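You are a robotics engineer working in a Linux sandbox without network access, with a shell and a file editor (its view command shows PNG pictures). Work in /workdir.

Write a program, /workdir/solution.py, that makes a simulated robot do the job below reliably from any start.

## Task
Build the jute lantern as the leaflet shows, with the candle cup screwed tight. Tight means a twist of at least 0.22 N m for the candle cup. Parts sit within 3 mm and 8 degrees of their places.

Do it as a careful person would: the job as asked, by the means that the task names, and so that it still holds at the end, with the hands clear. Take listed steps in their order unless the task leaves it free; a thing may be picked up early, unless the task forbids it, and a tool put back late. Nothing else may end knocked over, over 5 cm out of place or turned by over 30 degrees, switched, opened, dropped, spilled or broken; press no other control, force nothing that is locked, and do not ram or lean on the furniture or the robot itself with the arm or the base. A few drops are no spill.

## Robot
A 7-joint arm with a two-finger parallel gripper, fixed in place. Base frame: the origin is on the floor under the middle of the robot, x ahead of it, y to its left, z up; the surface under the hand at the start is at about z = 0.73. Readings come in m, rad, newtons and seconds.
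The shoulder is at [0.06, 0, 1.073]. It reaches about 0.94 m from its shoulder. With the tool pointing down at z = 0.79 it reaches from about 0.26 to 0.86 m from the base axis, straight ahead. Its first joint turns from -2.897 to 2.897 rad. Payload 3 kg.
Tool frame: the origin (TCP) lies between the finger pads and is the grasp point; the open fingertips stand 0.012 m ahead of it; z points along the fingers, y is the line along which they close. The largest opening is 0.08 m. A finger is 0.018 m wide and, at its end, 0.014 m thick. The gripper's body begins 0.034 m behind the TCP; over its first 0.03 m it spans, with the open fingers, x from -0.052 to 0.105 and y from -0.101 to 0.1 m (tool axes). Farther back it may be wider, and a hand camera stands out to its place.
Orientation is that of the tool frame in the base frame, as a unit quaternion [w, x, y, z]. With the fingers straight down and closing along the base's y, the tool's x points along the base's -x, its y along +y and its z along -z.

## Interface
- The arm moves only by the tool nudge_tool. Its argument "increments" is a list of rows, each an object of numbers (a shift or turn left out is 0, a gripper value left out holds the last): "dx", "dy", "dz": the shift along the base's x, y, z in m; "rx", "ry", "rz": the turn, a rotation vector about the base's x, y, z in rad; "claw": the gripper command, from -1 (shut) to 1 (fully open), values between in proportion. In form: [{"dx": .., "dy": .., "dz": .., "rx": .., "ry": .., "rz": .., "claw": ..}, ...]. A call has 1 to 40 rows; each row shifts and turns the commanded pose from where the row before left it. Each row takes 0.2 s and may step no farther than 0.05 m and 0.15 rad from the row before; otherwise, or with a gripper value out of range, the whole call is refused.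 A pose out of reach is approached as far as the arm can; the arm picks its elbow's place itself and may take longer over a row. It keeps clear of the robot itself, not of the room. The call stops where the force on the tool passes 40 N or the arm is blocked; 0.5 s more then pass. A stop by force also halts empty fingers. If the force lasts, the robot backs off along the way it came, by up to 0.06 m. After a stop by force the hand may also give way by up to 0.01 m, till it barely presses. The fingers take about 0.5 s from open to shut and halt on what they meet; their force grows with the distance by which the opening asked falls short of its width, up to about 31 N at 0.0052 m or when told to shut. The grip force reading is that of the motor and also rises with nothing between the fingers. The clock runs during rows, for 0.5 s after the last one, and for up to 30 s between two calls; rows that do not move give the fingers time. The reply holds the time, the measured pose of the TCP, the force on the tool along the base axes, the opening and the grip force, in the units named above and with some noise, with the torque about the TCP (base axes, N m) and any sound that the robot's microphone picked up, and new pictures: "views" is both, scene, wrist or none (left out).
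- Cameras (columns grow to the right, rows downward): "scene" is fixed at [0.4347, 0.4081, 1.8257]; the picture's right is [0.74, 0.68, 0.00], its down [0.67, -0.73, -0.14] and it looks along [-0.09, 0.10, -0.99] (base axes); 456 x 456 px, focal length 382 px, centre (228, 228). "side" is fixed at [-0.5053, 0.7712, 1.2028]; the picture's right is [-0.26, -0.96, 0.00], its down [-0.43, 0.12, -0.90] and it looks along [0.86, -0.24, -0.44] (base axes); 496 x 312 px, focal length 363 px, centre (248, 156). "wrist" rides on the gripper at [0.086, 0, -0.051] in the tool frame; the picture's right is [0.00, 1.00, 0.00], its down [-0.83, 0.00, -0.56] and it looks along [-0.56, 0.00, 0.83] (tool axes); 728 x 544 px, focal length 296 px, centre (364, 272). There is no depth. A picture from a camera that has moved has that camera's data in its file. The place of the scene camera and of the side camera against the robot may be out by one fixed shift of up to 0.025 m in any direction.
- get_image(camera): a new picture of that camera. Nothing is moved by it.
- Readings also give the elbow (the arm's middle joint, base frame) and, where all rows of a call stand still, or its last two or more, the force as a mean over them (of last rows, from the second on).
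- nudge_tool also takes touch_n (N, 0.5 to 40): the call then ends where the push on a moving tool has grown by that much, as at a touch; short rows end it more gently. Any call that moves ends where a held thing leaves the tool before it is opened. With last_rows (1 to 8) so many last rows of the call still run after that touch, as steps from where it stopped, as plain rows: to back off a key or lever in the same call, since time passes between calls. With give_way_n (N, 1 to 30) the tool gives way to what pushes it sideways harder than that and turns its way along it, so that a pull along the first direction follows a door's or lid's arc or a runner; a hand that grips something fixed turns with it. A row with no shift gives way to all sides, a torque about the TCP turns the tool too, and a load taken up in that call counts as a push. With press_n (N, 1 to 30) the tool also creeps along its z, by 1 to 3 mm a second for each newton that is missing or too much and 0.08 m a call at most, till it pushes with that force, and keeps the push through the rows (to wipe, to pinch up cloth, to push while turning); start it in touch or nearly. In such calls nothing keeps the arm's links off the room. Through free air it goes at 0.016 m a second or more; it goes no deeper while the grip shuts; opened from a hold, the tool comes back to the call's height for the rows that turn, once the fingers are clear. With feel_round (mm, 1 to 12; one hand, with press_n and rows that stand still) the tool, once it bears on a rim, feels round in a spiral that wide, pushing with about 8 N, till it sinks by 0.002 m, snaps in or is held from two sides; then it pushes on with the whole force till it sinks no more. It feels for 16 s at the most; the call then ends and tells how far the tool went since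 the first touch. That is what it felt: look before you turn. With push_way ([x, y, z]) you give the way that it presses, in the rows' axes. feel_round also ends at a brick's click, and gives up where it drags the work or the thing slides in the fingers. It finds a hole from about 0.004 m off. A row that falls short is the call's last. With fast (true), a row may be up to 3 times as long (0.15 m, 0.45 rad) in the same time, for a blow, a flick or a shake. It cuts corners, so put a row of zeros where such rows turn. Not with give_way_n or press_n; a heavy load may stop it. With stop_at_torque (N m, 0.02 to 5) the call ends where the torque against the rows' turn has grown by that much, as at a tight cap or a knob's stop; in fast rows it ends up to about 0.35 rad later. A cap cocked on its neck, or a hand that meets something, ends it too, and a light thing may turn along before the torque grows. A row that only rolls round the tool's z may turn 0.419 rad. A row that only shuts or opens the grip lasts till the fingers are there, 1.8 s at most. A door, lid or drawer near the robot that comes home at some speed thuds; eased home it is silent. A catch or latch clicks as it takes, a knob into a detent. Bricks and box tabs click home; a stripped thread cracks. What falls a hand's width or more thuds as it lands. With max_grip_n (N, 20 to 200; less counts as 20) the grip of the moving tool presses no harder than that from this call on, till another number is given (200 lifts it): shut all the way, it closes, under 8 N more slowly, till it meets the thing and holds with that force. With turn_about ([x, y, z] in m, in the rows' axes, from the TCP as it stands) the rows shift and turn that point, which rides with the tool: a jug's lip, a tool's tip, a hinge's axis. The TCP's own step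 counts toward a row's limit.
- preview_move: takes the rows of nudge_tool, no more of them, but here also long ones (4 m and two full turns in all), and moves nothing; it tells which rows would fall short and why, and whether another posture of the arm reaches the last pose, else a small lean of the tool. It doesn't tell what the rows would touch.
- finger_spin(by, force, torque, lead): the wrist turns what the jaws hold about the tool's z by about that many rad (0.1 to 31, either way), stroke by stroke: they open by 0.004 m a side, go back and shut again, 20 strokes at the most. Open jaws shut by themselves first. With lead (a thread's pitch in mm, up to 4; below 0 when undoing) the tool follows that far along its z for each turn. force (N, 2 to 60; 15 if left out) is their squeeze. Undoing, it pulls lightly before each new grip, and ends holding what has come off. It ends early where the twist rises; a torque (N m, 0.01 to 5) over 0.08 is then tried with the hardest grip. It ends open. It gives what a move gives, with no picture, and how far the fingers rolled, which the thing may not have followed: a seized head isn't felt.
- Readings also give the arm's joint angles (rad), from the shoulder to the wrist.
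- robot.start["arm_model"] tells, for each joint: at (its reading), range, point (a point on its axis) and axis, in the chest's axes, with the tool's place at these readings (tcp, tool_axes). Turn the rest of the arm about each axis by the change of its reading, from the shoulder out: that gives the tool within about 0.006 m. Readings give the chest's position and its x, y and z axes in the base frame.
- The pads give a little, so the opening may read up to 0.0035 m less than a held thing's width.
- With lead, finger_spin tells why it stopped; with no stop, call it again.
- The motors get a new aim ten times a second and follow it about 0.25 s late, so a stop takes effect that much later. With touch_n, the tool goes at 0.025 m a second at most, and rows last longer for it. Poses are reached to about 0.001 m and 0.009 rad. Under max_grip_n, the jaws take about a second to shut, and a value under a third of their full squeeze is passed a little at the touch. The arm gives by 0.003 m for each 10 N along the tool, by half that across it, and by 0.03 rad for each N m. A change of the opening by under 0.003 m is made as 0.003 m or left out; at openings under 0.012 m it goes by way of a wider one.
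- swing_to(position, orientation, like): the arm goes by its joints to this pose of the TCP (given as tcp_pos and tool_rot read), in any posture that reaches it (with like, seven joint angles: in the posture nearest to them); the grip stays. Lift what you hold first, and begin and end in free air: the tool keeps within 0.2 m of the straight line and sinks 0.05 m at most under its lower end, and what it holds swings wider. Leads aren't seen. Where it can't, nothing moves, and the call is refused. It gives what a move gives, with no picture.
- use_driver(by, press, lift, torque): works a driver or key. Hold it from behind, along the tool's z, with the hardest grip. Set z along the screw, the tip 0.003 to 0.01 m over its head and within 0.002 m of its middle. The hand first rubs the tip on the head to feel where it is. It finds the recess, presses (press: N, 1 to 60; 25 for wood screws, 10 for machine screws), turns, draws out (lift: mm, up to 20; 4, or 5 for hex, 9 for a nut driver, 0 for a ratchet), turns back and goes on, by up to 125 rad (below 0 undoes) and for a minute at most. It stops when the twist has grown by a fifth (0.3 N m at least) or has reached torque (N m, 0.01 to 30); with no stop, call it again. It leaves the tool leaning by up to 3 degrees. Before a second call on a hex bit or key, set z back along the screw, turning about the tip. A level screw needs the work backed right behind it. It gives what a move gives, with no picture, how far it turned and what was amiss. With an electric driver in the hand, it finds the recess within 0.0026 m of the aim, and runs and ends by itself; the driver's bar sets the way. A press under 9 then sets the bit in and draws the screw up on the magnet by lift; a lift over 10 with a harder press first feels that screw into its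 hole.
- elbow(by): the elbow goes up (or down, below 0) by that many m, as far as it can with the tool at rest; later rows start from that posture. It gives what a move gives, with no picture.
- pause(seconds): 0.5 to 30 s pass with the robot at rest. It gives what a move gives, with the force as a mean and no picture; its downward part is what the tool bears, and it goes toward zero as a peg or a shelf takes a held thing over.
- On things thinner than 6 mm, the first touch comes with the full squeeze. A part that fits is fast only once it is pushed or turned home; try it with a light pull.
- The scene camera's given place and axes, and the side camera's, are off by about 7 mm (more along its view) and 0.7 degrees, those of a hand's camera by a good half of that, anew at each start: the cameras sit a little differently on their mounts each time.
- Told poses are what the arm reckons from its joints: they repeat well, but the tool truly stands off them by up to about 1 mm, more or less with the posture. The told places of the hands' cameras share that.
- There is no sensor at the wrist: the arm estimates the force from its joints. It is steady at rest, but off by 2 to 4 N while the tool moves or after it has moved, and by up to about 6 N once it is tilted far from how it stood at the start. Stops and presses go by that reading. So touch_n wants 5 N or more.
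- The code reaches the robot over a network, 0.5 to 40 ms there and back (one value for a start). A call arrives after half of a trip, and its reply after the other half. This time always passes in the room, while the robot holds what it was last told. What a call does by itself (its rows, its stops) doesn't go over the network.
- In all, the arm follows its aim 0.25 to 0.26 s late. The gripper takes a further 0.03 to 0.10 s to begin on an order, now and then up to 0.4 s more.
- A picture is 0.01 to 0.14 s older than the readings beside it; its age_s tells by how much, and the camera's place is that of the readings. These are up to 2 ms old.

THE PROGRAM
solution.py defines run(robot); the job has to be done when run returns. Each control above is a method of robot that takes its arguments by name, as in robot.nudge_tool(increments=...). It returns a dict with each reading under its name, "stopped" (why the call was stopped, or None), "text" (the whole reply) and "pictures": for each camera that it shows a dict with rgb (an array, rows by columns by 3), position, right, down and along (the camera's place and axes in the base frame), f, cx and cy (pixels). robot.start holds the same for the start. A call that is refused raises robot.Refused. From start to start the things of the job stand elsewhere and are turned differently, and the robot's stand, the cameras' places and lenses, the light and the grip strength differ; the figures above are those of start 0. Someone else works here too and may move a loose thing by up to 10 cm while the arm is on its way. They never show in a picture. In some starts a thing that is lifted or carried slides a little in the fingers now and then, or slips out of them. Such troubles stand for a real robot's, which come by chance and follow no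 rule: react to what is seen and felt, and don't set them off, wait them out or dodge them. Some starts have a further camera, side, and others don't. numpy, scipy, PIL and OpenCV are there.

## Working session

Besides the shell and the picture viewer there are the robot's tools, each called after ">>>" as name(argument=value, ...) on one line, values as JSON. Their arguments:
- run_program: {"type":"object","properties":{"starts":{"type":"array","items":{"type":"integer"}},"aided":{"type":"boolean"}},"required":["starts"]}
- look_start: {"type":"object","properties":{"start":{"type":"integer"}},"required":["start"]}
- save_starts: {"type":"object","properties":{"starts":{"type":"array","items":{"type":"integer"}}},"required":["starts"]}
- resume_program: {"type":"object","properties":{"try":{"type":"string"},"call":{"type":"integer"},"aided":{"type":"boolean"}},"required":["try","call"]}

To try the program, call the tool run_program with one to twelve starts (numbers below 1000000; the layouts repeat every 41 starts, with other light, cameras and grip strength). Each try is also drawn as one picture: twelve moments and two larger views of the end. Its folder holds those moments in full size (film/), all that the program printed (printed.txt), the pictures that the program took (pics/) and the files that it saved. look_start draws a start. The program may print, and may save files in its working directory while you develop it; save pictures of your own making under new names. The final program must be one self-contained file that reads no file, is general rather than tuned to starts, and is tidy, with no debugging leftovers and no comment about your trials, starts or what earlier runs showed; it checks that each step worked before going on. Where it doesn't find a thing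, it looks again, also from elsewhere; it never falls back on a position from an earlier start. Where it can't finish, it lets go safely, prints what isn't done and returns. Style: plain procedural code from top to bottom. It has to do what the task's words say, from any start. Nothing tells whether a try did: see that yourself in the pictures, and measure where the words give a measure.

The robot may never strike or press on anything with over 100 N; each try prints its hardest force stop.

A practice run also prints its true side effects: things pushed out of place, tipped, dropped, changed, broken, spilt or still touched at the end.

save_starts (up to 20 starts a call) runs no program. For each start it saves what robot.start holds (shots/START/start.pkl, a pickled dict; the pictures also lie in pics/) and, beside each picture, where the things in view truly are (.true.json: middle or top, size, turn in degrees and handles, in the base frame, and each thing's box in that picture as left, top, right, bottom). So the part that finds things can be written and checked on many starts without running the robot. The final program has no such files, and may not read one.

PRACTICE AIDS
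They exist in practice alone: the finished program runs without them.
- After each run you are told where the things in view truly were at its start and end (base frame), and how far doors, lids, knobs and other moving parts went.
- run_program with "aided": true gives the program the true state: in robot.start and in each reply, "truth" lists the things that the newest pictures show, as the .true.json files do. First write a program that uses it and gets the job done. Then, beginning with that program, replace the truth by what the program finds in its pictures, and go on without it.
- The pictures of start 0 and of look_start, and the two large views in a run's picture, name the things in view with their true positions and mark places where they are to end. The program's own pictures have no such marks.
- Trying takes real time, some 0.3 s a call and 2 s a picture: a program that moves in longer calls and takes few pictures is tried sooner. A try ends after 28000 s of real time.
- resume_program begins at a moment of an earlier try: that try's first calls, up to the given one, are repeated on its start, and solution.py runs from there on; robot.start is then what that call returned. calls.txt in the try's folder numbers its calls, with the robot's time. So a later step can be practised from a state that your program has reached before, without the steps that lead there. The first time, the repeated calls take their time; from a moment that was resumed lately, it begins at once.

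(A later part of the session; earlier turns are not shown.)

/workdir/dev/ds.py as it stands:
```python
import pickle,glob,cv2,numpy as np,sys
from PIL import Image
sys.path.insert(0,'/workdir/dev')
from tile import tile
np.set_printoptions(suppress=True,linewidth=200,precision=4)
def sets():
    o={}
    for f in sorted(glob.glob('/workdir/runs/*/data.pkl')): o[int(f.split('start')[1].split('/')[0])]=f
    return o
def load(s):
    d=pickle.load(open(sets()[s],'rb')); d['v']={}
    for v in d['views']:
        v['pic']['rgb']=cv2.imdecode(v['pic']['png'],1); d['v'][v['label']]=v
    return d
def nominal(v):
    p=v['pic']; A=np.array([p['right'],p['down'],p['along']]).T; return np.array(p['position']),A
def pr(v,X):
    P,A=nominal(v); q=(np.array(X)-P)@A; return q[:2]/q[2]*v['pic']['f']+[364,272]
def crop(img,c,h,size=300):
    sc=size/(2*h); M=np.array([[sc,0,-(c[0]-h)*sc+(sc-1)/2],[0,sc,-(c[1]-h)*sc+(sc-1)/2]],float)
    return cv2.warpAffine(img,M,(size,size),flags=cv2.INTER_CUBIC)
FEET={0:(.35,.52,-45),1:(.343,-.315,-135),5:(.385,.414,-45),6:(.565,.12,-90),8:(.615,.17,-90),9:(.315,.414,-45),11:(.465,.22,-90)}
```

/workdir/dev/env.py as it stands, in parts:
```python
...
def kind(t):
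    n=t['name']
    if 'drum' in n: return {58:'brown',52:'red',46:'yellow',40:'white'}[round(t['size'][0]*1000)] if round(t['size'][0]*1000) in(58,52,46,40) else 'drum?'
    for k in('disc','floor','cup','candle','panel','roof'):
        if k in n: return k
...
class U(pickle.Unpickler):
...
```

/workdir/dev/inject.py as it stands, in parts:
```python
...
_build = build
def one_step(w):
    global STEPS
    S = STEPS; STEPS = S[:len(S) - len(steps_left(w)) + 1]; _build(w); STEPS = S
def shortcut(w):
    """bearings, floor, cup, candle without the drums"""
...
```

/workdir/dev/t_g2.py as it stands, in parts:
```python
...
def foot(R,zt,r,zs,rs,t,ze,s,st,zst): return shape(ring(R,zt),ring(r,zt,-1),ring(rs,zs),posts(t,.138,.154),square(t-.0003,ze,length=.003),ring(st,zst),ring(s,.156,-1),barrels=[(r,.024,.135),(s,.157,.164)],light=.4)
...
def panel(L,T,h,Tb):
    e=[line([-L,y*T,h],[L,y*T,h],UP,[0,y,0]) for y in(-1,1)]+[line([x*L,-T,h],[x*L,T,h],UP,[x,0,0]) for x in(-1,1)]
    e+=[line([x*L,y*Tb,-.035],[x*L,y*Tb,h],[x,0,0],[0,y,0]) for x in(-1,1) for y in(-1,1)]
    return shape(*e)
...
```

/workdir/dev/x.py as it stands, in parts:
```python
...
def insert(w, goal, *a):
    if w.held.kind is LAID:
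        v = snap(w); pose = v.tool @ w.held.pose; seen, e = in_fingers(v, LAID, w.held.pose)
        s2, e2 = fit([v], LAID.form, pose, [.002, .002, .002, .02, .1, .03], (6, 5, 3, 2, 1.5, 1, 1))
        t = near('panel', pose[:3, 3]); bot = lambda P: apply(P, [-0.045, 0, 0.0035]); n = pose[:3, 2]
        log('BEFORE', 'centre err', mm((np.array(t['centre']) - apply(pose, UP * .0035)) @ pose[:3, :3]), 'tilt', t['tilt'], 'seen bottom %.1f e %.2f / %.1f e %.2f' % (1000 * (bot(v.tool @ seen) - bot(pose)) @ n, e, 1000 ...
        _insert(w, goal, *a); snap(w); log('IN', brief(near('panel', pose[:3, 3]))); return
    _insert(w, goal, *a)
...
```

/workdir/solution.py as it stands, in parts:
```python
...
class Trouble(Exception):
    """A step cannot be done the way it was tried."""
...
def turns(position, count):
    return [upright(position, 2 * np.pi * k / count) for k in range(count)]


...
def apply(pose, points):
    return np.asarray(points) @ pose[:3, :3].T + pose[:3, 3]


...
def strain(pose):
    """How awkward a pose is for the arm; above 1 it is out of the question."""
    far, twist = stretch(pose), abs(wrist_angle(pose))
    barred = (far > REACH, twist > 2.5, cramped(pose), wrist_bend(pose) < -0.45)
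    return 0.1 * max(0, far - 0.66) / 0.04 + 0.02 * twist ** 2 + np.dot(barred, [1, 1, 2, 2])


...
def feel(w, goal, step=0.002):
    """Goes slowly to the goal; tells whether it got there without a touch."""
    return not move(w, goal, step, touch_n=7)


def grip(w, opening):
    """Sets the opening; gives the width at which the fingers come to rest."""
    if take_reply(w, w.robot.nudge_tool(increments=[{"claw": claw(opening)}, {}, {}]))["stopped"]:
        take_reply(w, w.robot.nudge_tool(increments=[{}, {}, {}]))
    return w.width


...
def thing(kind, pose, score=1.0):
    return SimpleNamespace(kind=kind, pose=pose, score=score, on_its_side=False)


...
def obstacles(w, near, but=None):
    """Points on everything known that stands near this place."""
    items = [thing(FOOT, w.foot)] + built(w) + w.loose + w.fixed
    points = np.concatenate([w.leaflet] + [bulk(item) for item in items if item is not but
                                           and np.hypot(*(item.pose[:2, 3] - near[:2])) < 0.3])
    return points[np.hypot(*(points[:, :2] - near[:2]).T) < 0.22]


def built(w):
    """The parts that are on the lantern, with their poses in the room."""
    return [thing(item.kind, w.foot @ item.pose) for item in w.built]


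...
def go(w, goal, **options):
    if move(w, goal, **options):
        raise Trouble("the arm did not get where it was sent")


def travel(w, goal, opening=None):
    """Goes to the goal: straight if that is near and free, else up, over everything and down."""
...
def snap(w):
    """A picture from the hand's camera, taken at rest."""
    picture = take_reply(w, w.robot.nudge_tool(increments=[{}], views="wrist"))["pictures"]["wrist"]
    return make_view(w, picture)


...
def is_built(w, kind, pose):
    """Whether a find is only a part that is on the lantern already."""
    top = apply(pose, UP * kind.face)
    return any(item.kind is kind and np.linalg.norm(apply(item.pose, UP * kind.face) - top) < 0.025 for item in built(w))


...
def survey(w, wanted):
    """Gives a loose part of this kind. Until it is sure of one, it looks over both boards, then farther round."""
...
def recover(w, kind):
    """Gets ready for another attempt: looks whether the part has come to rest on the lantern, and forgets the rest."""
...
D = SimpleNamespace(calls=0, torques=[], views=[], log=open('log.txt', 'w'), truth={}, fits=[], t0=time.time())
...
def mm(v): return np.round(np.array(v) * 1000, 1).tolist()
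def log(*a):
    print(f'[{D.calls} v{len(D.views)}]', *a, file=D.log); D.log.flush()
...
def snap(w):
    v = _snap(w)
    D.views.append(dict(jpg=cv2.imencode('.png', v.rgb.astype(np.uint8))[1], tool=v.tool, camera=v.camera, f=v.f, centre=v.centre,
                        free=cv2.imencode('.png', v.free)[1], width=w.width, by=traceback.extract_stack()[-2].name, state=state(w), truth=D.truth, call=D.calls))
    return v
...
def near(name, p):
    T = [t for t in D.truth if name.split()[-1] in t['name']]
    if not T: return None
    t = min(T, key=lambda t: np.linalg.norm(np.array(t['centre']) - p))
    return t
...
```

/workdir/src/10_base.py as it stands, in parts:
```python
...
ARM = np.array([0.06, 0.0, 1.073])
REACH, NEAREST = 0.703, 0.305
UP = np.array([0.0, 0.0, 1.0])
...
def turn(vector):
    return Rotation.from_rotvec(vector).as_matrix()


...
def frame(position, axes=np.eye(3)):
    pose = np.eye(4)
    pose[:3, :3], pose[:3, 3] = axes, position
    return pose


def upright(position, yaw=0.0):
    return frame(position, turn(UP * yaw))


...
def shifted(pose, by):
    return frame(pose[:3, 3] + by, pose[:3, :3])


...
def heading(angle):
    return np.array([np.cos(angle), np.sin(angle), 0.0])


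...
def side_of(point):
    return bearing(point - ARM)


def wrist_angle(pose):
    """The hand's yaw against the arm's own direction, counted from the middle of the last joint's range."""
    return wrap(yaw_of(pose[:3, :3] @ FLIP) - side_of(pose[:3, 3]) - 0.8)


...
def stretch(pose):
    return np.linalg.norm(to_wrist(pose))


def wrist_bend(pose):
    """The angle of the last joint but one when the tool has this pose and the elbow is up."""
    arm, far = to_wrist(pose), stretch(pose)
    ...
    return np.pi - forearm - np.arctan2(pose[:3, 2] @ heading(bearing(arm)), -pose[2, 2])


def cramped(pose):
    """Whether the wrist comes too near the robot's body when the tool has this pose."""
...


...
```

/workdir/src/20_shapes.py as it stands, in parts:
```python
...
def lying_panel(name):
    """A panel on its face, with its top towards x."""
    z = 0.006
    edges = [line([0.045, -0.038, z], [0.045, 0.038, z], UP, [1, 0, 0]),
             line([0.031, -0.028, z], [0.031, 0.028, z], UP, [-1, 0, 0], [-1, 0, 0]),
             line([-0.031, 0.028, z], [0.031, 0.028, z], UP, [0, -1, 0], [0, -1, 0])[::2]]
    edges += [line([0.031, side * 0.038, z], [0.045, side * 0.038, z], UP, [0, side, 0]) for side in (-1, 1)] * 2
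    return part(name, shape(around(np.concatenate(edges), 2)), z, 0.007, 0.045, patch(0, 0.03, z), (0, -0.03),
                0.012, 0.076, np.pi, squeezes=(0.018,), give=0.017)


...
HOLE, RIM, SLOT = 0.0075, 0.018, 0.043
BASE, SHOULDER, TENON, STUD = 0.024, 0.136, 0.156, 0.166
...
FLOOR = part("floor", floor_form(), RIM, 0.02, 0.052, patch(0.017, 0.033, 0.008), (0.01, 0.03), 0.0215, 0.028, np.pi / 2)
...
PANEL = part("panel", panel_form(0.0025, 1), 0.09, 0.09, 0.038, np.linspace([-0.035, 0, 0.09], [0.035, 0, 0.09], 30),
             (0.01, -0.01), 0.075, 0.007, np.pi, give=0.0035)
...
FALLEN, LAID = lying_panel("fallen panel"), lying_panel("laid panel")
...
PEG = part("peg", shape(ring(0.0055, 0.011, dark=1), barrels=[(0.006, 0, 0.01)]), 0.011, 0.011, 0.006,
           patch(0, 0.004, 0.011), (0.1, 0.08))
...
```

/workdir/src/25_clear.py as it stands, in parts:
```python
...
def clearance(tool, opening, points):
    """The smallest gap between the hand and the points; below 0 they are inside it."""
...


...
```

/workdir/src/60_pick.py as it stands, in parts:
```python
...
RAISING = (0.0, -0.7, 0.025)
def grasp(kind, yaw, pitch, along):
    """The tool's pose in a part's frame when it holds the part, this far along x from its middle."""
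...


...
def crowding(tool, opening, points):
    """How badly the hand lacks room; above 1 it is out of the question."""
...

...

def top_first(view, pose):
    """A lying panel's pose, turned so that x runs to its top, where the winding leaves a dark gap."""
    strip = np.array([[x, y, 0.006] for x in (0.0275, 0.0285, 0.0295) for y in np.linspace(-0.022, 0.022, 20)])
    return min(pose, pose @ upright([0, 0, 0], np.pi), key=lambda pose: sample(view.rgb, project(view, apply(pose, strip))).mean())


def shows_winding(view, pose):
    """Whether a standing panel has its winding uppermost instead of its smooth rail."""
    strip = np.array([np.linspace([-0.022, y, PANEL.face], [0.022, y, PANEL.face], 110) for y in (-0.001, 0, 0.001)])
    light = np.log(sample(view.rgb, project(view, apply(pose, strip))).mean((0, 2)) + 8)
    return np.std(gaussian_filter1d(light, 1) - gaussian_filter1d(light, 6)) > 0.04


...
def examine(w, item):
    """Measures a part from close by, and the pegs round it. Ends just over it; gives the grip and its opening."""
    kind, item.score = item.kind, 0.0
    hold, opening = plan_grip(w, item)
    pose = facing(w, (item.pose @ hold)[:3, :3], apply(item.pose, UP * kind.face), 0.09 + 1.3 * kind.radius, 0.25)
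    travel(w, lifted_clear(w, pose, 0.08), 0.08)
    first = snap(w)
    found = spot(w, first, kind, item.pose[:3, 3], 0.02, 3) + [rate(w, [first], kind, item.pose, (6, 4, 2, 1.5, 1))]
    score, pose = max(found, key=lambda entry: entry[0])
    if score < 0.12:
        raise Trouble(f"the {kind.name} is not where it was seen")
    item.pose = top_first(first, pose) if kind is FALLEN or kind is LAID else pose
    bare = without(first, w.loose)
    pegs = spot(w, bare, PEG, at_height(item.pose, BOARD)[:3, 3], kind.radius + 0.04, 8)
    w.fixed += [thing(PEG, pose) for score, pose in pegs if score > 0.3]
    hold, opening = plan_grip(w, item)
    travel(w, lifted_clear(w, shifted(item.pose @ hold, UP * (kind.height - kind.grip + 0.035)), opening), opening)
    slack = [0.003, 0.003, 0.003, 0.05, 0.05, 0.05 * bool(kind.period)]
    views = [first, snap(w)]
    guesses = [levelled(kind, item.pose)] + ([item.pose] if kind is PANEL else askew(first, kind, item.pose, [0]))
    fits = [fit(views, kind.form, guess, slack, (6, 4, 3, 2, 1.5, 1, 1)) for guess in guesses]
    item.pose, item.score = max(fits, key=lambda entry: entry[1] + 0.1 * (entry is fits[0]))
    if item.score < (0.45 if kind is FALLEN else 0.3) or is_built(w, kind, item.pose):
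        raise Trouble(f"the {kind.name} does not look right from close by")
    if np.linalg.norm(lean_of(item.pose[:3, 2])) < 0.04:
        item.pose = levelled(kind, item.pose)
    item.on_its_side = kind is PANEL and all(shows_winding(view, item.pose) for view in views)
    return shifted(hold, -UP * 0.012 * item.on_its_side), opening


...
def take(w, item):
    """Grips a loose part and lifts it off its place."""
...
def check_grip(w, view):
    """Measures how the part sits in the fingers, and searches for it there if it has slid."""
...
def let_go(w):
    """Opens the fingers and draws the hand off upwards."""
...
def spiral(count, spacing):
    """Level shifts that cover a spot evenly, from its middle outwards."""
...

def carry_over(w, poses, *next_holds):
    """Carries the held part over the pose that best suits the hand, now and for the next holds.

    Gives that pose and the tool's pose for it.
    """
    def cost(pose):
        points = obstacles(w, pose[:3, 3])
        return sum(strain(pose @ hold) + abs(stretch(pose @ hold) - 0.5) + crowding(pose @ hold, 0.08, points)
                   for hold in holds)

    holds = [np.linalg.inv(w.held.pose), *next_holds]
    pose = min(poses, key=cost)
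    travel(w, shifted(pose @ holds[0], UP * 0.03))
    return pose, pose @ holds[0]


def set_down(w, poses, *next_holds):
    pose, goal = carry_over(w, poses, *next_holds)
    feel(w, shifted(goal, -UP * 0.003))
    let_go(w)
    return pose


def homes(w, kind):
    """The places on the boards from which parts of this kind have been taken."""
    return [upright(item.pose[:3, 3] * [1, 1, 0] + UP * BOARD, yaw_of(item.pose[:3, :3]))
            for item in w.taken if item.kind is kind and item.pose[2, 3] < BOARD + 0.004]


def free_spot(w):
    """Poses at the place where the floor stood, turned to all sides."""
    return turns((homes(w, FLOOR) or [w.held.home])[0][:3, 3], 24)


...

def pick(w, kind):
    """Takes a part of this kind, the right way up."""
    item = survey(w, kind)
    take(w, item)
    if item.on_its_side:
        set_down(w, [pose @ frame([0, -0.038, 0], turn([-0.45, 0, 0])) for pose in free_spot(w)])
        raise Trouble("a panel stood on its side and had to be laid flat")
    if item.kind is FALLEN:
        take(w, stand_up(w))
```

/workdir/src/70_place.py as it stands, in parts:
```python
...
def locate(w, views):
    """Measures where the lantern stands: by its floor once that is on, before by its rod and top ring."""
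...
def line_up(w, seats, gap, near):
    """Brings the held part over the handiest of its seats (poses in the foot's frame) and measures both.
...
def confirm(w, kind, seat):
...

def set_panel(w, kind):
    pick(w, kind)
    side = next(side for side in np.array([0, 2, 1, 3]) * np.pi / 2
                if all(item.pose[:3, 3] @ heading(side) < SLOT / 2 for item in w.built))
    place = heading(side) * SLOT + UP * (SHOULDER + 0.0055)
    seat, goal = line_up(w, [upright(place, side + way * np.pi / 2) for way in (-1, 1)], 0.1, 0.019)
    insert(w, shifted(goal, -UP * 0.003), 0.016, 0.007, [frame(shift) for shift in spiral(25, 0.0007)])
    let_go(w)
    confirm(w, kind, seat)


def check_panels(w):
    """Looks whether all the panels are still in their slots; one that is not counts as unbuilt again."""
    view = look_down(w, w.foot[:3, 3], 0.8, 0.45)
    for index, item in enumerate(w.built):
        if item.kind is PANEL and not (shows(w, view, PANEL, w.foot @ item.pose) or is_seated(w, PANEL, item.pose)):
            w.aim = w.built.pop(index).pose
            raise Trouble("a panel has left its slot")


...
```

View /workdir/dev_a.png

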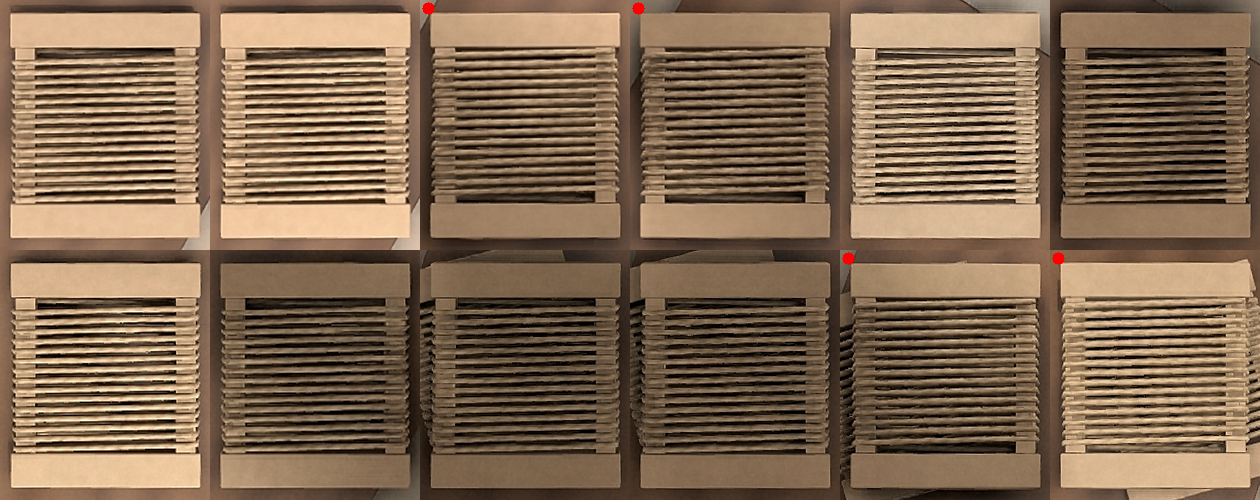

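```bash
cd /workdir && cat > dev/t_slant.py <<'E'
import sys; sys.path.insert(0,'dev')
from env import *
import glob,pickle
ON_END=frame([0, 0.0035, 0.045], turn([0, 0, np.pi / 2]) @ turn([0, -np.pi / 2, 0]))
seen=set()
print('psi      '+' '.join('%4d'%a for a in range(-150,210,20)))
for r in sorted(glob.glob('runs/05[46]_*'))+sorted(glob.glob('runs/043_*'))+sorted(glob.glob('runs/060_*')):
    d=pickle.load(open(r+'/dev.pkl','rb')); w=SimpleNamespace(**U(io.BytesIO(d['views'][-1]['state'])).load())
    k=int(r.split('start')[1])%41
    if k in seen: continue
    seen.add(k); c=w.foot[:3,3]; out=[]
    for psi in np.radians(np.arange(-150,210,20)):
        side=side_of(c)+psi+np.pi
        seat=upright(c+heading(side)*SLOT+UP*(SHOULDER+.0055),side+np.pi/2)
        T=seat@ON_END@grasp(LAID,*RAISING)
        f=''
        if stretch(T)>REACH or stretch(shifted(T,UP*.06+heading(side)*.04))>REACH: f+='R'
        if abs(wrist_angle(T))>2.5: f+='W'
        if cramped(T): f+='C'
        if wrist_bend(T)<-.45: f+='B'
        if len(w.leaflet) and clearance(shifted(T,heading(side)*.04),.08,w.leaflet)<.01: f+='L'
        out.append('%4s'%(f or '%.1f'%wrist_bend(T)))
    print('%2d r=%.2f'%(k,np.hypot(*(c-ARM)[:2])),' '.join(out))
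E
python dev/t_slant.py
```

```text
psi      -150 -130 -110  -90  -70  -50  -30  -10   10   30   50   70   90  110  130  150  170  190
 1 r=0.42    W    W    W    W  0.7  0.1    C   CB   CB    C  0.1  0.7  1.1  1.4  1.6  1.7  1.8  1.8
 3 r=0.53   RW    W    W  1.1  0.6  0.0 -0.4    B    B -0.4  0.0  0.6  1.1  1.5  1.7    R    R    R
 8 r=0.58   RW   RW    W  1.2  0.6  0.1 -0.4    B    B -0.4  0.1  0.6  1.2  1.6    R    R    R   RW
12 r=0.58   RW   RW    W  1.2  0.6  0.1 -0.4    B    B -0.4  0.1  0.6  1.2  1.6    R    R    R   RW
15 r=0.57   RW    W    W  1.2  0.6  0.0 -0.4    B    B -0.4  0.0  0.6  1.2  1.5  1.8    R    R   RW
17 r=0.42    W    W    W    W  0.7  0.1    C   CB   CB    C  0.1  0.7  1.1  1.4  1.6  1.7  1.8  1.8
 2 r=0.50    W    W    W  1.1  0.6  0.0 -0.4   CB   CB -0.4  0.0  0.6  1.1  1.5  1.7  1.9    R    R
 4 r=0.49    W    W    W  1.1  0.6  0.1 -0.4   CB   CB -0.4  0.1  0.6  1.1  1.4  1.7  1.8  1.9  1.9
 5 r=0.53   RW    W    W  1.1  0.6  0.0 -0.4    B    B -0.4  0.0  0.6  1.1  1.5  1.7    R    R    R
 7 r=0.60   RW   RW    W  1.2  0.6  0.1 -0.4    B    B -0.4  0.1  0.6  1.2  1.6    R    R    R   RW
 9 r=0.49    W    W    W  1.1  0.6  0.1 -0.4   CB   CB -0.4  0.1  0.6  1.1  1.4  1.7  1.8  1.9  1.9
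10 r=0.50    W    W    W  1.1  0.6  0.0 -0.4   CB   CB -0.4  0.0  0.6  1.1  1.5  1.7  1.9    R    R
14 r=0.48    W    W    W  1.1  0.7  0.1 -0.4   CB   CB -0.4  0.1  0.7  1.1  1.4  1.7  1.8  1.9  1.9
16 r=0.51    W    W    W  1.1  0.6  0.0 -0.4   CB   CB -0.4  0.0  0.6  1.1  1.5  1.7  1.9    R    R
 0 r=0.60   RW   RW    W  1.2  0.6  0.1 -0.4    B    B -0.4  0.1  0.6  1.2  1.6    R    R    R   RW
 6 r=0.52    W    W    W  1.1  0.6  0.0 -0.4    B    B -0.4  0.0  0.6  1.1  1.5  1.7  1.9    R    R
11 r=0.46    W    W    W  1.1  0.7  0.1    C   CB   CB    C  0.1  0.7  1.1  1.4  1.6  1.8  1.9  1.9
13 r=0.58   RW   RW    W  1.2  0.6  0.1 -0.4    B    B -0.4  0.1  0.6  1.2  1.6    R    R    R   RW
19 r=0.41    W    W    W    W  0.7  0.2    C   CB   CB    C  0.2  0.7  1.1  1.4  1.6  1.7  1.8  1.8
```

```bash
cd /workdir && python - <<'E'
def sub(p,a,b):
    s=open(p).read(); assert s.count(a)==1,(p,a,s.count(a)); open(p,'w').write(s.replace(a,b))
def cut(p,a,b,new=''):
    s=open(p).read(); i=s.index(a); j=s.index(b,i) if b else len(s); open(p,'w').write(s[:i]+new+s[j:])
P='src/60_pick.py'; L='src/70_place.py'
cut(P,'def top_first(view, pose):','def shows_winding')
sub(P,'''    item.pose = top_first(first, pose) if kind is FALLEN or kind is LAID else pose
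''','''    item.pose = pose
''')
cut(P,'def carry_over(w, poses','def homes(w, kind)','''def set_down(w, poses, *next_holds):
    """Leaves the held part at the pose that best suits the hand, now and for the next holds; gives that pose."""
    def cost(pose):
        points = obstacles(w, pose[:3, 3])
        return sum(strain(pose @ hold) + abs(stretch(pose @ hold) - 0.5) + crowding(pose @ hold, 0.08, points)
                   for hold in holds)

    holds = [np.linalg.inv(w.held.pose), *next_holds]
    pose = min(poses, key=cost)
    travel(w, shifted(pose @ holds[0], UP * 0.03))
    feel(w, shifted(pose @ holds[0], -UP * 0.003))
    let_go(w)
    return pose


''')
cut(P,'def free_spot(w):',None,'''def pick(w, kind):
    """Takes a part of this kind. A fallen panel is first laid where the floor stood, and gripped there at a slant."""
    item = survey(w, kind)
    take(w, item)
    if item.on_its_side or item.kind is FALLEN:
        spots = turns((homes(w, FLOOR) or [w.held.home])[0][:3, 3], 24)
        if item.on_its_side:
            set_down(w, [pose @ frame([0, -0.038, 0], turn([-0.45, 0, 0])) for pose in spots])
            raise Trouble("a panel stood on its side and had to be laid flat")
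        take(w, thing(LAID, set_down(w, spots, grasp(LAID, *ASLANT))))
''')
s=open(P).read().replace('RAISING','ASLANT'); open(P,'w').write(s)
cut(L,'def set_panel(w, kind):','def check_panels','''ON_END = frame([0, 0.0035, 0.045], turn([0, 0, np.pi / 2]) @ turn([0, -np.pi / 2, 0]))


def free_slots(w):
    """The seats of the empty slots, the handiest for a hand that holds its panel at a slant first."""
    def cost(seat):
        tool = w.foot @ seat @ ON_END @ grasp(LAID, *ASLANT)
        return strain(shifted(tool, UP * 0.06)) + strain(tool) + 0.2 * abs(wrist_bend(tool) - 0.8)

    seats = [pose @ upright([SLOT, 0, 0], np.pi / 2) for pose in turns(UP * (SHOULDER + 0.0055), 4)]
    return sorted((seat for seat in seats if not is_built(w, PANEL, w.foot @ seat)), key=cost)


def slot_in_aslant(w, seat):
    """Stands a panel that is held by its edges in its slot, with the hand outside the lantern."""
    def tool_for(out, up):
        return w.foot @ seat @ frame([0, -out, up]) @ ON_END @ np.linalg.inv(w.held.pose)

    w.aim = seat
    travel(w, tool_for(0.025, 0.04))
    first = snap(w)
    go(w, tool_for(0.01, 0.022), step=0.005)
    second = snap(w)
    check_grip(w, second)
    locate(w, [first, second])
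    go(w, tool_for(0.006, 0.019), step=0.005)
    insert(w, tool_for(0, -0.003), 0.016, 0.007, [frame(shift) for shift in spiral(36, 0.0007)])
    w.held = None
    grip(w, 0.08)
    go(w, w.tool @ frame([0, 0, -0.04]), step=0.008)


def set_panel(w, kind):
    """Slots in a panel. The slots that suit a fallen one are kept till last."""
    pick(w, kind)
    slots = free_slots(w)
    if w.held.kind is LAID:
        seat = slots[0]
        slot_in_aslant(w, seat)
    else:
        seat, goal = line_up(w, [slots[-1] @ way for way in turns([0, 0, 0], 2)], 0.1, 0.019)
        insert(w, shifted(goal, -UP * 0.003), 0.016, 0.007, [frame(shift) for shift in spiral(25, 0.0007)])
        let_go(w)
    confirm(w, kind, seat)


''')
sub('src/20_shapes.py','"""A panel on its face, with its top towards x."""','"""A panel on its face, with its rails across x."""')
E
cat dev/inject.py > dev/x.py; cat >> dev/x.py <<'E'
_insert = insert
def insert(w, goal, *a):
    if w.held.kind is LAID:
        pose = w.tool @ w.held.pose; t = near('panel', pose[:3, 3]); v = D.views[-1]; pose = v['tool'] @ w.held.pose
        log('BEFORE', 'centre err', mm((np.array(t['centre']) - apply(pose, UP * .0035)) @ pose[:3, :3]), 'tilt', t['tilt'], 'psi %.0f' % np.degrees(wrist_angle(goal) + .8), 'bend %.2f' % wrist_bend(goal), np.round(w.reply['joint angles'], 2))
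    _insert(w, goal, *a)
def build(w):
    shortcut(w)
    for k in range(5):
        if k == 1: one_step(w); one_step(w)
        try:
            log('CYCLE', k)
            if k > 1:
                seat = w.built.pop().pose; it = thing(PANEL, w.foot @ seat)
            else: it = survey(w, PANEL)
            take(w, it)
            if k > 1: go(w, shifted(w.tool, UP * 0.08), step=0.01)
            P = turns(homes(w, FLOOR)[0][:3, 3], 24)
            pose = set_down(w, [pose @ frame([0, -0.045, 0], turn([-0.45, 0, 0])) for pose in P])
            w.loose.insert(0, thing(FALLEN, pose @ np.linalg.inv(frame([0, -0.045, 0], turn([-0.45, 0, 0]))) @ upright([0, 0, 0], np.pi / 2)))
            if k == 0: rest = w.loose[1:]; w.fixed += rest; w.loose = w.loose[:1]
        except Trouble as e:
            log('SETBACK', e); recover(w, PANEL)
        one_step(w)
        if k == 0: w.fixed = [i for i in w.fixed if i.kind is PEG]; w.loose += rest
    _build(w)
E
./build.sh "" "" dev/x.py; python -m pyflakes src/*.py 2>/dev/null | head -0; ./build.sh final; python -m pyflakes solution.py 2>&1 | head; ./build.sh "" "" dev/x.py; python -c "import ast;ast.parse(open('solution.py').read())"
```

```text
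python3.13: No module named pyflakes
```

>>> run_program(starts=[8,1,3,0], aided=true)

```text
start 8: the program ran to its end; ended at 2212 s after 959 calls; force stops 0; side effects: none; picture: runs/061_start8/film.png
truly, at the start (base frame, m): wound drum middle [0.413, 0.423, 0.748], turned 157.0 degrees; walnut disc middle [0.503, 0.506, 0.743], turned 46.0 degrees; wound drum middle [0.613, 0.481, 0.749], turned 77.0 degrees; walnut disc middle [0.496, 0.592, 0.743], turned -32.0 degrees; wound drum middle [0.417, 0.608, 0.745], turned 141.0 degrees; walnut disc middle [0.574, 0.582, 0.743], turned -101.0 degrees; wound drum middle [0.561, 0.354, 0.747], turned 85.0 degrees; slotted lantern floor middle [0.465, -0.062, 0.748], turned -76.0 degrees; battery candle middle [0.579, -0.137, 0.764], turned 84.0 degrees; wound shade panel middle [0.66, -0.044, 0.783], turned -89.0 degrees; wound shade panel middle [0.71, -0.044, 0.783], turned -89.0 degrees; wound shade panel middle [0.662, -0.184, 0.783], turned -89.0 degrees; wound shade panel middle [0.712, -0.184, 0.783], turned -89.0 degrees; lantern roof middle [0.555, -0.254, 0.756], turned -96.0 degrees; candle cup middle [0.615, -0.015, 0.75], turned 108.0 degrees; lantern foot middle [0.615, 0.17, 0.813], turned -90.0 degrees
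truly, at the end (base frame, m): wound drum middle [0.413, 0.423, 0.748], turned 157.0 degrees; walnut disc middle [0.503, 0.506, 0.743], turned 46.0 degrees; wound drum middle [0.613, 0.481, 0.749], turned 77.0 degrees; walnut disc middle [0.496, 0.592, 0.743], turned -32.0 degrees; wound drum middle [0.417, 0.608, 0.745], turned 141.0 degrees; walnut disc middle [0.574, 0.582, 0.743], turned -101.0 degrees; wound drum middle [0.561, 0.354, 0.747], turned 85.0 degrees; slotted lantern floor middle [0.614, 0.17, 0.874], turned -102.0 degrees; battery candle middle [0.614, 0.17, 0.924], turned 139.0 degrees; wound shade panel middle [0.623, 0.211, 0.915], turned 168.0 degrees; wound shade panel middle [0.572, 0.179, 0.915], turned 78.0 degrees; wound shade panel middle [0.605, 0.128, 0.915], turned 168.0 degrees; wound shade panel middle [0.654, 0.161, 0.915], turned -102.0 degrees; lantern roof middle [0.615, 0.17, 0.969], turned -102.0 degrees; candle cup middle [0.615, 0.17, 0.898], turned 160.0 degrees; lantern foot middle [0.615, 0.17, 0.813], turned -106.0 degrees
Setback: the fingers did not close on the candle cup.
Setback: the fingers touched something beside the panel.
Setback: the hand has no room to take the fallen panel.
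Setback: the panel does not go in.
Setback: the hand has no room to take the laid panel.
Setback: the hand has no room to take the laid panel.
Setback: the hand has no room to take the laid panel.
Setback: the hand has no room to take the laid panel.
The lantern is built.

start 1: the program ran to its end; ended at 4840 s after 1759 calls; force stops 3, the hardest at 69 N; side effects: none; picture: runs/061_start1/film.png
truly, at the start (base frame, m): wound drum middle [0.477, -0.231, 0.749], turned -126.0 degrees; walnut disc middle [0.475, 0.016, 0.743], turned 58.0 degrees; wound drum middle [0.569, 0.065, 0.749], turned -155.0 degrees; walnut disc middle [0.481, -0.115, 0.743], turned 91.0 degrees; wound drum middle [0.668, -0.109, 0.748], turned 89.0 degrees; walnut disc middle [0.425, -0.07, 0.743], turned 60.0 degrees; wound drum middle [0.504, -0.047, 0.747], turned -61.0 degrees; slotted lantern floor middle [0.105, -0.387, 0.748], turned -54.0 degrees; battery candle middle [0.184, -0.473, 0.764], turned 21.0 degrees; wound shade panel middle [0.215, -0.499, 0.783], turned -133.0 degrees; wound shade panel middle [0.252, -0.533, 0.783], turned -133.0 degrees; wound shade panel middle [0.12, -0.602, 0.783], turned -133.0 degrees; wound shade panel middle [0.157, -0.636, 0.783], turned -133.0 degrees; lantern roof middle [-0.055, -0.514, 0.756], turned 147.0 degrees; candle cup middle [0.028, -0.599, 0.75], turned -34.0 degrees; drum board middle [0.509, -0.092, 0.737], turned -136.0 degrees
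truly, at the end (base frame, m): wound drum middle [0.477, -0.231, 0.749], turned -126.0 degrees; walnut disc middle [0.475, 0.016, 0.743], turned 58.0 degrees; wound drum middle [0.569, 0.065, 0.749], turned -155.0 degrees; walnut disc middle [0.481, -0.115, 0.743], turned 91.0 degrees; wound drum middle [0.668, -0.109, 0.748], turned 89.0 degrees; walnut disc middle [0.425, -0.07, 0.743], turned 60.0 degrees; wound drum middle [0.504, -0.047, 0.747], turned -61.0 degrees; slotted lantern floor middle [0.343, -0.315, 0.874], turned -60.0 degrees; battery candle middle [0.342, -0.315, 0.924], turned -86.0 degrees; wound shade panel middle [0.315, -0.331, 0.915], turned -60.0 degrees; wound shade panel middle [0.364, -0.352, 0.915], turned 30.0 degrees; wound shade panel middle [0.32, -0.276, 0.915], turned -150.0 degrees; wound shade panel middle [0.305, -0.336, 0.915], turned 120.0 degrees; lantern roof middle [-0.054, -0.515, 0.756], turned 147.0 degrees; candle cup middle [0.343, -0.315, 0.898], turned -36.0 degrees; shade board middle [0.106, -0.495, 0.739], turned -133.0 degrees
Setback: the laid panel does not go in.
Setback: the hand has no room to take the laid panel.
Setback: the hand has no room to take the fallen panel.
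Setback: the hand has no room to take the panel.
Setback: the hand has no room to take the fallen panel.
Setback: the hand has no room to take the panel.
Setback: the panel is not where it was seen.
Setback: the panel is not where it was seen.
Setback: the panel is not where it was seen.
Setback: the panel does not look right from close by.
Setback: the hand has no room to take the laid panel.
Setback: the hand has no room to take the laid panel.
Setback: the fallen panel slipped out of the fingers.
Setback: the hand has no room to take the laid panel.
Setback: the hand has no room to take the laid panel.
Setback: the fallen panel slipped out of the fingers.
Setback: the hand has no room to take the laid panel.
Setback: the hand has no room to take the laid panel.
Setback: the arm did not get where it was sent.
Setback: the hand has no room to take the laid panel.
Setback: the hand has no room to take the laid panel.
Setback: the panel is not where it was seen.
Setback: the fallen panel does not look right from close by.
Setback: the panel is not where it was seen.
Setback: the panel is not where it was seen.
Setback: the fallen panel is not where it was seen.
Setback: the fallen panel does not look right from close by.
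Setback: the fallen panel does not look right from close by.
Setback: the panel does not look right from close by.
Not done: slot in the panel, put on the roof.

start 3: the program ran to its end; ended at 1044 s after 557 calls; force stops 0; side effects: none; picture: runs/061_start3/film.png
truly, at the start (base frame, m): wound drum middle [0.283, 0.632, 0.749], turned 68.0 degrees; walnut disc middle [-0.066, 0.667, 0.743], turned 173.0 degrees; wound drum middle [0.023, 0.7, 0.749], turned -43.0 degrees; walnut disc middle [0.13, 0.561, 0.743], turned 4.0 degrees; wound drum middle [0.076, 0.759, 0.748], turned -43.0 degrees; walnut disc middle [0.08, 0.524, 0.743], turned -151.0 degrees; wound drum middle [0.077, 0.639, 0.747], turned 11.0 degrees; slotted lantern floor middle [0.392, 0.219, 0.748], turned 145.0 degrees; battery candle middle [0.612, 0.173, 0.764], turned 83.0 degrees; wound shade panel middle [0.519, 0.35, 0.783], turned -45.0 degrees; wound shade panel middle [0.554, 0.385, 0.783], turned -45.0 degrees; wound shade panel middle [0.617, 0.25, 0.783], turned -45.0 degrees; wound shade panel middle [0.653, 0.285, 0.783], turned -45.0 degrees; lantern roof middle [0.512, 0.099, 0.756], turned -151.0 degrees; candle cup middle [0.476, 0.323, 0.75], turned -29.0 degrees; drum board middle [0.089, 0.638, 0.737], turned -43.0 degrees
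truly, at the end (base frame, m): wound drum middle [0.283, 0.632, 0.749], turned 68.0 degrees; walnut disc middle [-0.066, 0.667, 0.743], turned 173.0 degrees; wound drum middle [0.023, 0.7, 0.749], turned -43.0 degrees; walnut disc middle [0.13, 0.561, 0.743], turned 4.0 degrees; wound drum middle [0.076, 0.759, 0.748], turned -43.0 degrees; walnut disc middle [0.08, 0.524, 0.743], turned -151.0 degrees; wound drum middle [0.077, 0.639, 0.747], turned 11.0 degrees; slotted lantern floor middle [0.349, 0.45, 0.874], turned 120.0 degrees; battery candle middle [0.35, 0.451, 0.924], turned 120.0 degrees; wound shade panel middle [0.329, 0.486, 0.915], turned -150.0 degrees; wound shade panel middle [0.386, 0.471, 0.915], turned -60.0 degrees; wound shade panel middle [0.366, 0.422, 0.915], turned -151.0 degrees; wound shade panel middle [0.312, 0.429, 0.916], turned -60.0 degrees; lantern roof middle [0.35, 0.451, 0.969], turned -150.0 degrees; candle cup middle [0.349, 0.45, 0.898], turned 30.0 degrees; lantern foot middle [0.349, 0.45, 0.813], turned -60.0 degrees
The lantern is built.

start 0: the program ran to its end; ended at 5191 s after 1826 calls; force stops 1, the hardest at 40 N; side effects: none; picture: runs/061_start0/film.png
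truly, at the start (base frame, m): wound drum middle [0.239, 0.776, 0.749], turned 48.0 degrees; walnut disc middle [-0.041, 0.732, 0.743], turned -51.0 degrees; wound drum middle [0.028, 0.759, 0.749], turned 159.0 degrees; walnut disc middle [0.059, 0.654, 0.743], turned -139.0 degrees; wound drum middle [0.181, 0.723, 0.748], turned 85.0 degrees; walnut disc middle [0.122, 0.611, 0.743], turned -121.0 degrees; wound drum middle [0.211, 0.649, 0.747], turned -84.0 degrees; slotted lantern floor middle [0.441, 0.324, 0.748], turned 122.0 degrees; battery candle middle [0.66, 0.203, 0.764], turned 144.0 degrees; wound shade panel middle [0.548, 0.4, 0.783], turned -45.0 degrees; wound shade panel middle [0.583, 0.435, 0.783], turned -45.0 degrees; wound shade panel middle [0.647, 0.301, 0.783], turned -45.0 degrees; wound shade panel middle [0.682, 0.336, 0.783], turned -45.0 degrees; lantern roof middle [0.55, 0.111, 0.755], turned -45.0 degrees; candle cup middle [0.507, 0.237, 0.75], turned -12.0 degrees; shade board middle [0.537, 0.29, 0.739], turned -45.0 degrees
truly, at the end (base frame, m): wound drum middle [0.239, 0.776, 0.749], turned 48.0 degrees; walnut disc middle [-0.041, 0.732, 0.743], turned -51.0 degrees; wound drum middle [0.028, 0.759, 0.749], turned 159.0 degrees; walnut disc middle [0.059, 0.654, 0.743], turned -139.0 degrees; wound drum middle [0.181, 0.723, 0.748], turned 85.0 degrees; walnut disc middle [0.122, 0.611, 0.743], turned -121.0 degrees; wound drum middle [0.211, 0.649, 0.747], turned -84.0 degrees; slotted lantern floor middle [0.348, 0.52, 0.874], turned 117.0 degrees; battery candle middle [0.348, 0.519, 0.924], turned -163.0 degrees; wound shade panel middle [0.384, 0.538, 0.916], turned -63.0 degrees; wound shade panel middle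 [0.309, 0.5, 0.915], turned -63.0 degrees; wound shade panel middle [0.439, 0.322, 0.742], turned 136.0 degrees; wound shade panel middle [0.375, 0.466, 0.902], turned -153.0 degrees; lantern roof middle [0.551, 0.115, 0.755], turned -46.0 degrees; candle cup middle [0.348, 0.52, 0.898], turned 4.0 degrees; drum board middle [0.117, 0.717, 0.737], turned -47.0 degrees
Setback: the fallen panel does not look right from close by.
Setback: the panel does not go in.
Setback: the fallen panel does not look right from close by.
Setback: the panel is not where it was seen.
Setback: the panel is not where it was seen.
Setback: the panel is not where it was seen.
Setback: the fingers did not close on the panel.
Setback: the panel does not look right from close by.
Setback: the panel does not look right from close by.
Setback: the panel is not where it was seen.
Setback: the panel does not look right from close by.
Setback: the panel is not where it was seen.
Setback: the panel does not look right from close by.
Setback: the panel is not where it was seen.
Setback: the hand has no room to take the panel.
Setback: the panel is not where it was seen.
Setback: the laid panel does not go in.
Setback: the panel is not where it was seen.
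Setback: the laid panel does not go in.
Setback: the hand has no room to take the panel.
Setback: the hand has no room to take the panel.
Setback: the panel does not look right from close by.
Setback: the fingers touched something beside the panel.
Setback: the hand has no room to take the panel.
Setback: the hand has no room to take the panel.
Setback: the hand has no room to take the panel.
Setback: the hand has no room to take the panel.
Not done: slot in the panel, slot in the panel, put on the roof.
```

```bash
cd /workdir; cat > dev/short.sh <<'E'
#!/bin/bash
# short.sh RUN FROM_PATTERN LINES
sed -n "/$2/,\$p" /workdir/runs/$1/log.txt | grep -vE "swing_to|find_lantern_again|rummage|\] take e|TROUBLE in take|  stop  \[" | sed -E 's/ (t|real)=[0-9]+//g; s/ open 0\.[0-9]+//; s/(room [0-9.-]{3,4})[0-9]*/\1/' | cut -c1-${4:-170} | head -$3
E
chmod +x dev/short.sh; for s in 3 8 1 0; do echo "--- $s"; grep -E "BEFORE" -A40 runs/061_start$s/log.txt | awk '/BEFORE/{print; f=1; next} f&&/insert calls|TROUBLE in insert/{print; f=0}' | cut -c1-150; done; dev/short.sh 061_start8 "CYCLE 0" 48
```

```text
--- 3
[206 v58] BEFORE centre err [-0.8, 0.2, -4.7] tilt 1 psi 74 bend 0.59 [-0.15  0.2   0.79  2.31  1.05  1.02 -2.29]
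[210 v58] insert calls 4 off [-0.8, 0.7, 4.0] F [-2.0, 3.1, -0.8]
[325 v83] BEFORE centre err [-0.7, 1.0, 0.5] tilt 0 psi 155 bend 1.96 [ 0.56  0.88  0.46  1.13  0.04  1.99 -2.64]
[335 v83] insert calls 10 off [-1.1, -0.4, 3.5] F [-1.6, -0.7, -1.3]
[392 v95] BEFORE centre err [-1.9, 0.4, 0.5] tilt 1 psi 155 bend 1.97 [ 0.37  0.99  0.81  1.12 -0.17  2.   -2.51]
[394 v95] insert calls 2 off [0.1, 0.4, 4.9] F [-0.3, -0.1, 1.6]
[453 v107] BEFORE centre err [-0.7, 0.1, 0.5] tilt 0 psi 156 bend 1.96 [ 0.57  0.86  0.45  1.15  0.03  1.97 -2.66]
[455 v107] insert calls 2 off [1.3, 0.7, 3.6] F [0.2, 0.3, 0.3]
[512 v119] BEFORE centre err [-1.4, 1.2, 0.1] tilt 0 psi 156 bend 1.96 [ 0.33  1.03  0.91  1.13 -0.26  2.01 -2.47]
[514 v119] insert calls 2 off [0.7, 0.4, 3.0] F [-0.7, -0.2, 0.1]
--- 8
[231 v63] BEFORE centre err [-1.0, 1.8, 1.9] tilt 1 psi 67 bend 0.38 [-0.01  0.16  0.02  2.26  1.18  0.94 -2.22]
[233 v63] insert calls 2 off [-0.0, 0.3, 4.7] F [4.0, 0.3, 0.3]
[633 v158] BEFORE centre err [-2.0, -0.6, 1.3] tilt 1 psi -33 bend -0.41 [-1.21 -0.73  1.57  2.63 -0.56 -0.23  1.46]
[635 v158] insert calls 2 off [0.2, 0.3, 6.1] F [0.2, -1.7, -1.5]
[737 v179] BEFORE centre err [-1.4, -1.5, -0.2] tilt 0 psi -32 bend -0.41 [-1.22 -0.73  1.58  2.64 -0.51 -0.24  1.39]
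[739 v179] insert calls 2 off [-0.9, 0.6, 4.7] F [2.7, 0.6, -0.1]
[919 v218] BEFORE centre err [-1.3, 0.4, -0.2] tilt 0 psi -32 bend -0.41 [-1.22 -0.74  1.58  2.63 -0.55 -0.23  1.43]
[921 v218] insert calls 2 off [-0.4, 0.8, 5.0] F [3.5, 0.2, 0.4]
--- 1
[208 v57] BEFORE centre err [-2.2, -1.5, -2.6] tilt 178 psi 84 bend 0.85 [-0.4  -0.11 -0.89  2.54  0.89  1.11 -2.38]
[280 v57] TROUBLE in insert the laid panel does not go in last fit 0.17
[483 v105] BEFORE centre err [-3.1, -0.0, -2.9] tilt 176 psi 79 bend 0.71 [-1.15 -0.13 -0.14  2.6   1.    1.09 -2.38]
[501 v105] insert calls 18 off [1.4, 1.4, 5.2] F [0.7, -0.1, 4.7]
[1255 v305] BEFORE centre err [-1.4, -2.1, -0.5] tilt 180 psi 85 bend 0.87 [-0.48 -0.1  -0.81  2.53  0.89  1.12 -2.39]
[1259 v305] insert calls 4 off [1.3, 1.3, 4.6] F [-0.2, -2.5, 3.8]
[1392 v336] BEFORE centre err [-1.7, -0.5, -0.0] tilt 180 psi 169 bend 1.78 [-1.12  0.5   0.24  1.68  0.03  1.84 -2.96]
[1394 v336] insert calls 2 off [-0.5, -0.0, 4.7] F [2.1, -1.1, 4.0]
--- 0
[1075 v299] BEFORE centre err [-0.7, 0.6, -1.0] tilt 1 psi 60 bend 0.19 [ 1.25  0.2  -0.48  2.24  1.35  0.94 -2.22]
[1147 v299] TROUBLE in insert the laid panel does not go in last fit 0.23
[1255 v324] BEFORE centre err [-0.4, 1.1, 0.4] tilt 0 psi 62 bend 0.22 [ 1.23  0.18 -0.46  2.26  1.31  0.94 -2.24]
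[1257 v324] insert calls 2 off [-0.4, 0.2, 3.7] F [1.2, 1.1, 4.2]
[1314 v336] BEFORE centre err [-2.3, -0.9, 1.0] tilt 0 psi 62 bend 0.19 [ 0.72  0.18  0.03  2.26  1.32  0.97 -2.28]
[1386 v336] TROUBLE in insert the laid panel does not go in last fit 0.22
[1469 v357] BEFORE centre err [-0.7, 0.0, -1.0] tilt 0 psi 62 bend 0.23 [ 0.5   0.18  0.29  2.25  1.23  0.88 -2.22]
[1509 v357] insert calls 40 off [0.6, 2.6, 3.4] F [-1.2, 0.4, 5.5]
[179 v52] CYCLE 0
[184 v54] examine panel e=0.58 at [662.3, -184.2, 738.3] lean 0.0 err [-1.7, -0.2, 0.3] yaw -0.4 pitch 0 wrist 1.1 room 12.3
[196 v55] set_down [433.2, -94.1, 738.0] F [2.9, -1.1, -0.1] j [-0.4  0.2  0.3  2.5 -0.5  0.9  1.1]
[196 v55] ===== 12 panel
[202 v57] examine fallen panel e=0.75 at [468.9, -57.3, 737.6] lean 0.0 err [-0.1, -0.3, -0.9] yaw -89.8 pitch 0 wrist 0.1 room 20.0
[214 v58] set_down [465.0, -62.3, 738.0] F [1.3, -1.4, 0.4] j [-0.2  0.4  0.   2.6 -0.1  0.2 -0.3]
[218 v60] examine laid panel e=0.74 at [463.9, -63.8, 737.9] lean 0.0 err [-0.1, 0.2, -0.6] yaw -90.0 pitch 40 wrist -0.4 room 20.0
[230 v63] check_grip e=0.57 n=1 slide [0.6, -1.2, -0.4] twist [-0.2  1.1 -0.3] err [2.1, 1.5, 0.9] yaw -89.3
[230 v63] locate e=0.90 top [615.6, 170.7, 884.3] moved [0.2, 0.2, -0.4] yaw -11.0 lean [-0.08 -0.02]
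[231 v63] BEFORE centre err [-1.0, 1.8, 1.9] tilt 1 psi 67 bend 0.38 [-0.01  0.16  0.02  2.26  1.18  0.94 -2.22]
[233 v63] insert calls 2 off [-0.0, 0.3, 4.7] F [4.0, 0.3, 0.3]
[237 v64] is_seated True panel views 1 like 0.98 e=0.68 off [-1.0, 0.1, -0.3] err [1.4, 0.5, -0.2] yaw 1.0
[237 v64] ===== 13 panel
[242 v66] examine panel e=0.63 at [713.8, -185.9, 738.0] lean 0.0 err [0.8, 0.1, -0.0] yaw 0.4 pitch 0 wrist 1.0 room 20.0
[254 v69] check_grip e=0.76 n=1 slide [-0.3, 0.1, 0.1] twist [-0.1 -0.1 -0.2] err [0.3, 0.4, -0.2] yaw 0.3
[254 v69] locate e=0.88 top [615.5, 170.5, 884.6] moved [-0.1, -0.2, 0.3] yaw -11.6 lean [-0.08 -0.02]
[258 v69] insert calls 2 off [-0.6, -0.3, 3.0] F [2.2, -0.5, 1.9]
[262 v70] is_seated True panel views 1 like 0.56 e=0.31 off [-1.1, -0.1, -0.6] err [-1.4, 0.9, 0.1] yaw 0.4
[262 v70] ===== 14 panel
[267 v72] examine panel e=0.44 at [711.5, -44.7, 734.9] lean 0.0 err [2.5, 1.3, -3.1] yaw 3.4 pitch 0 wrist 0.9 room -0.2
[278 v73] ===== 14 panel
[290 v77] survey roof[556,-253]68 panel[665,-44]59 panel[601,270]24
[295 v79] examine panel e=0.71 at [665.1, -44.8, 738.0] lean 0.0 err [0.1, 0.2, 0.0] yaw 0.1 pitch 0 wrist 0.9 room 10.0
[307 v82] check_grip e=0.78 n=1 slide [0.0, 0.0, 0.1] twist [ 0.2  0.  -0.1] err [-1.1, 0.6, 0.2] yaw 0.3
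[307 v82] locate e=0.80 top [615.0, 171.0, 884.9] moved [-0.3, 0.3, -1.1] yaw -11.8 lean [0.02 0.  ]
[311 v82] insert calls 2 off [0.1, 0.0, 2.7] F [2.5, 0.4, 0.9]
[315 v83] is_seated True panel views 1 like 0.98 e=0.61 off [0.2, 0.5, -0.2] err [-0.2, 0.1, 0.4] yaw 0.2
[315 v83] CYCLE 1
[351 v95] survey roof[556,-253]67
[356 v97] TROUBLE in examine the fallen panel does not look right from close by last fit 0.17
[356 v97] SETBACK the fallen panel does not look right from close by
[362 v98] ===== 15 panel
[398 v110] survey roof[556,-253]66
[398 v110] TROUBLE in examine the hand has no room to take the fallen panel last fit 0.26
[403 v111] ===== 15 panel
[439 v123] survey roof[556,-253]67
[444 v125] examine panel e=0.36 at [702.9, -44.9, 744.0] lean 0.0 err [-6.1, 1.1, 6.0] yaw 0.7 pitch 0 wrist 0.9 room 9.5
[456 v128] check_grip e=0.38 n=1 slide [-0.6, -0.5, -0.7] twist [-0.1 -0.7  0.8] err [0.7, 2.2, 8.1] yaw -0.2
[456 v128] locate e=0.82 top [615.5, 170.8, 884.8] moved [0.1, 0.5, -1.2] yaw -12.2 lean [ 0.01 -0.02]
[508 v128] TROUBLE in insert the panel does not go in last fit 0.15
[515 v128] set_down [702.9, -44.9, 744.0] F [3.0, 1.0, 0.0] j [-0.1  0.6 -0.   1.8  0.   0.7 -1.7]
[520 v129] ===== 15 panel
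[556 v141] survey roof[549,-255]66
[561 v143] examine panel e=0.67 at [703.5, -46.3, 738.1] lean 0.0 err [0.5, 0.7, 0.1] yaw -0.3 pitch 0 wrist 0.9 room 10.8
[573 v146] check_grip e=0.71 n=1 slide [0.4, -0.1, -0.1] twist [-0.1 -0.3  0.1] err [-0.0, 0.3, 0.2] yaw -0.2
[573 v146] locate e=0.82 top [614.4, 170.2, 884.5] moved [0.0, 0.2, -1.5] yaw -13.0 lean [-0.   -0.03]
[577 v146] insert calls 2 off [-0.0, -0.1, 3.1] F [3.9, 0.5, 2.9]
[581 v147] is_seated True panel views 1 like 0.99 e=0.55 off [0.1, 0.1, -0.0] err [0.4, -0.1, 0.0] yaw -0.0
```

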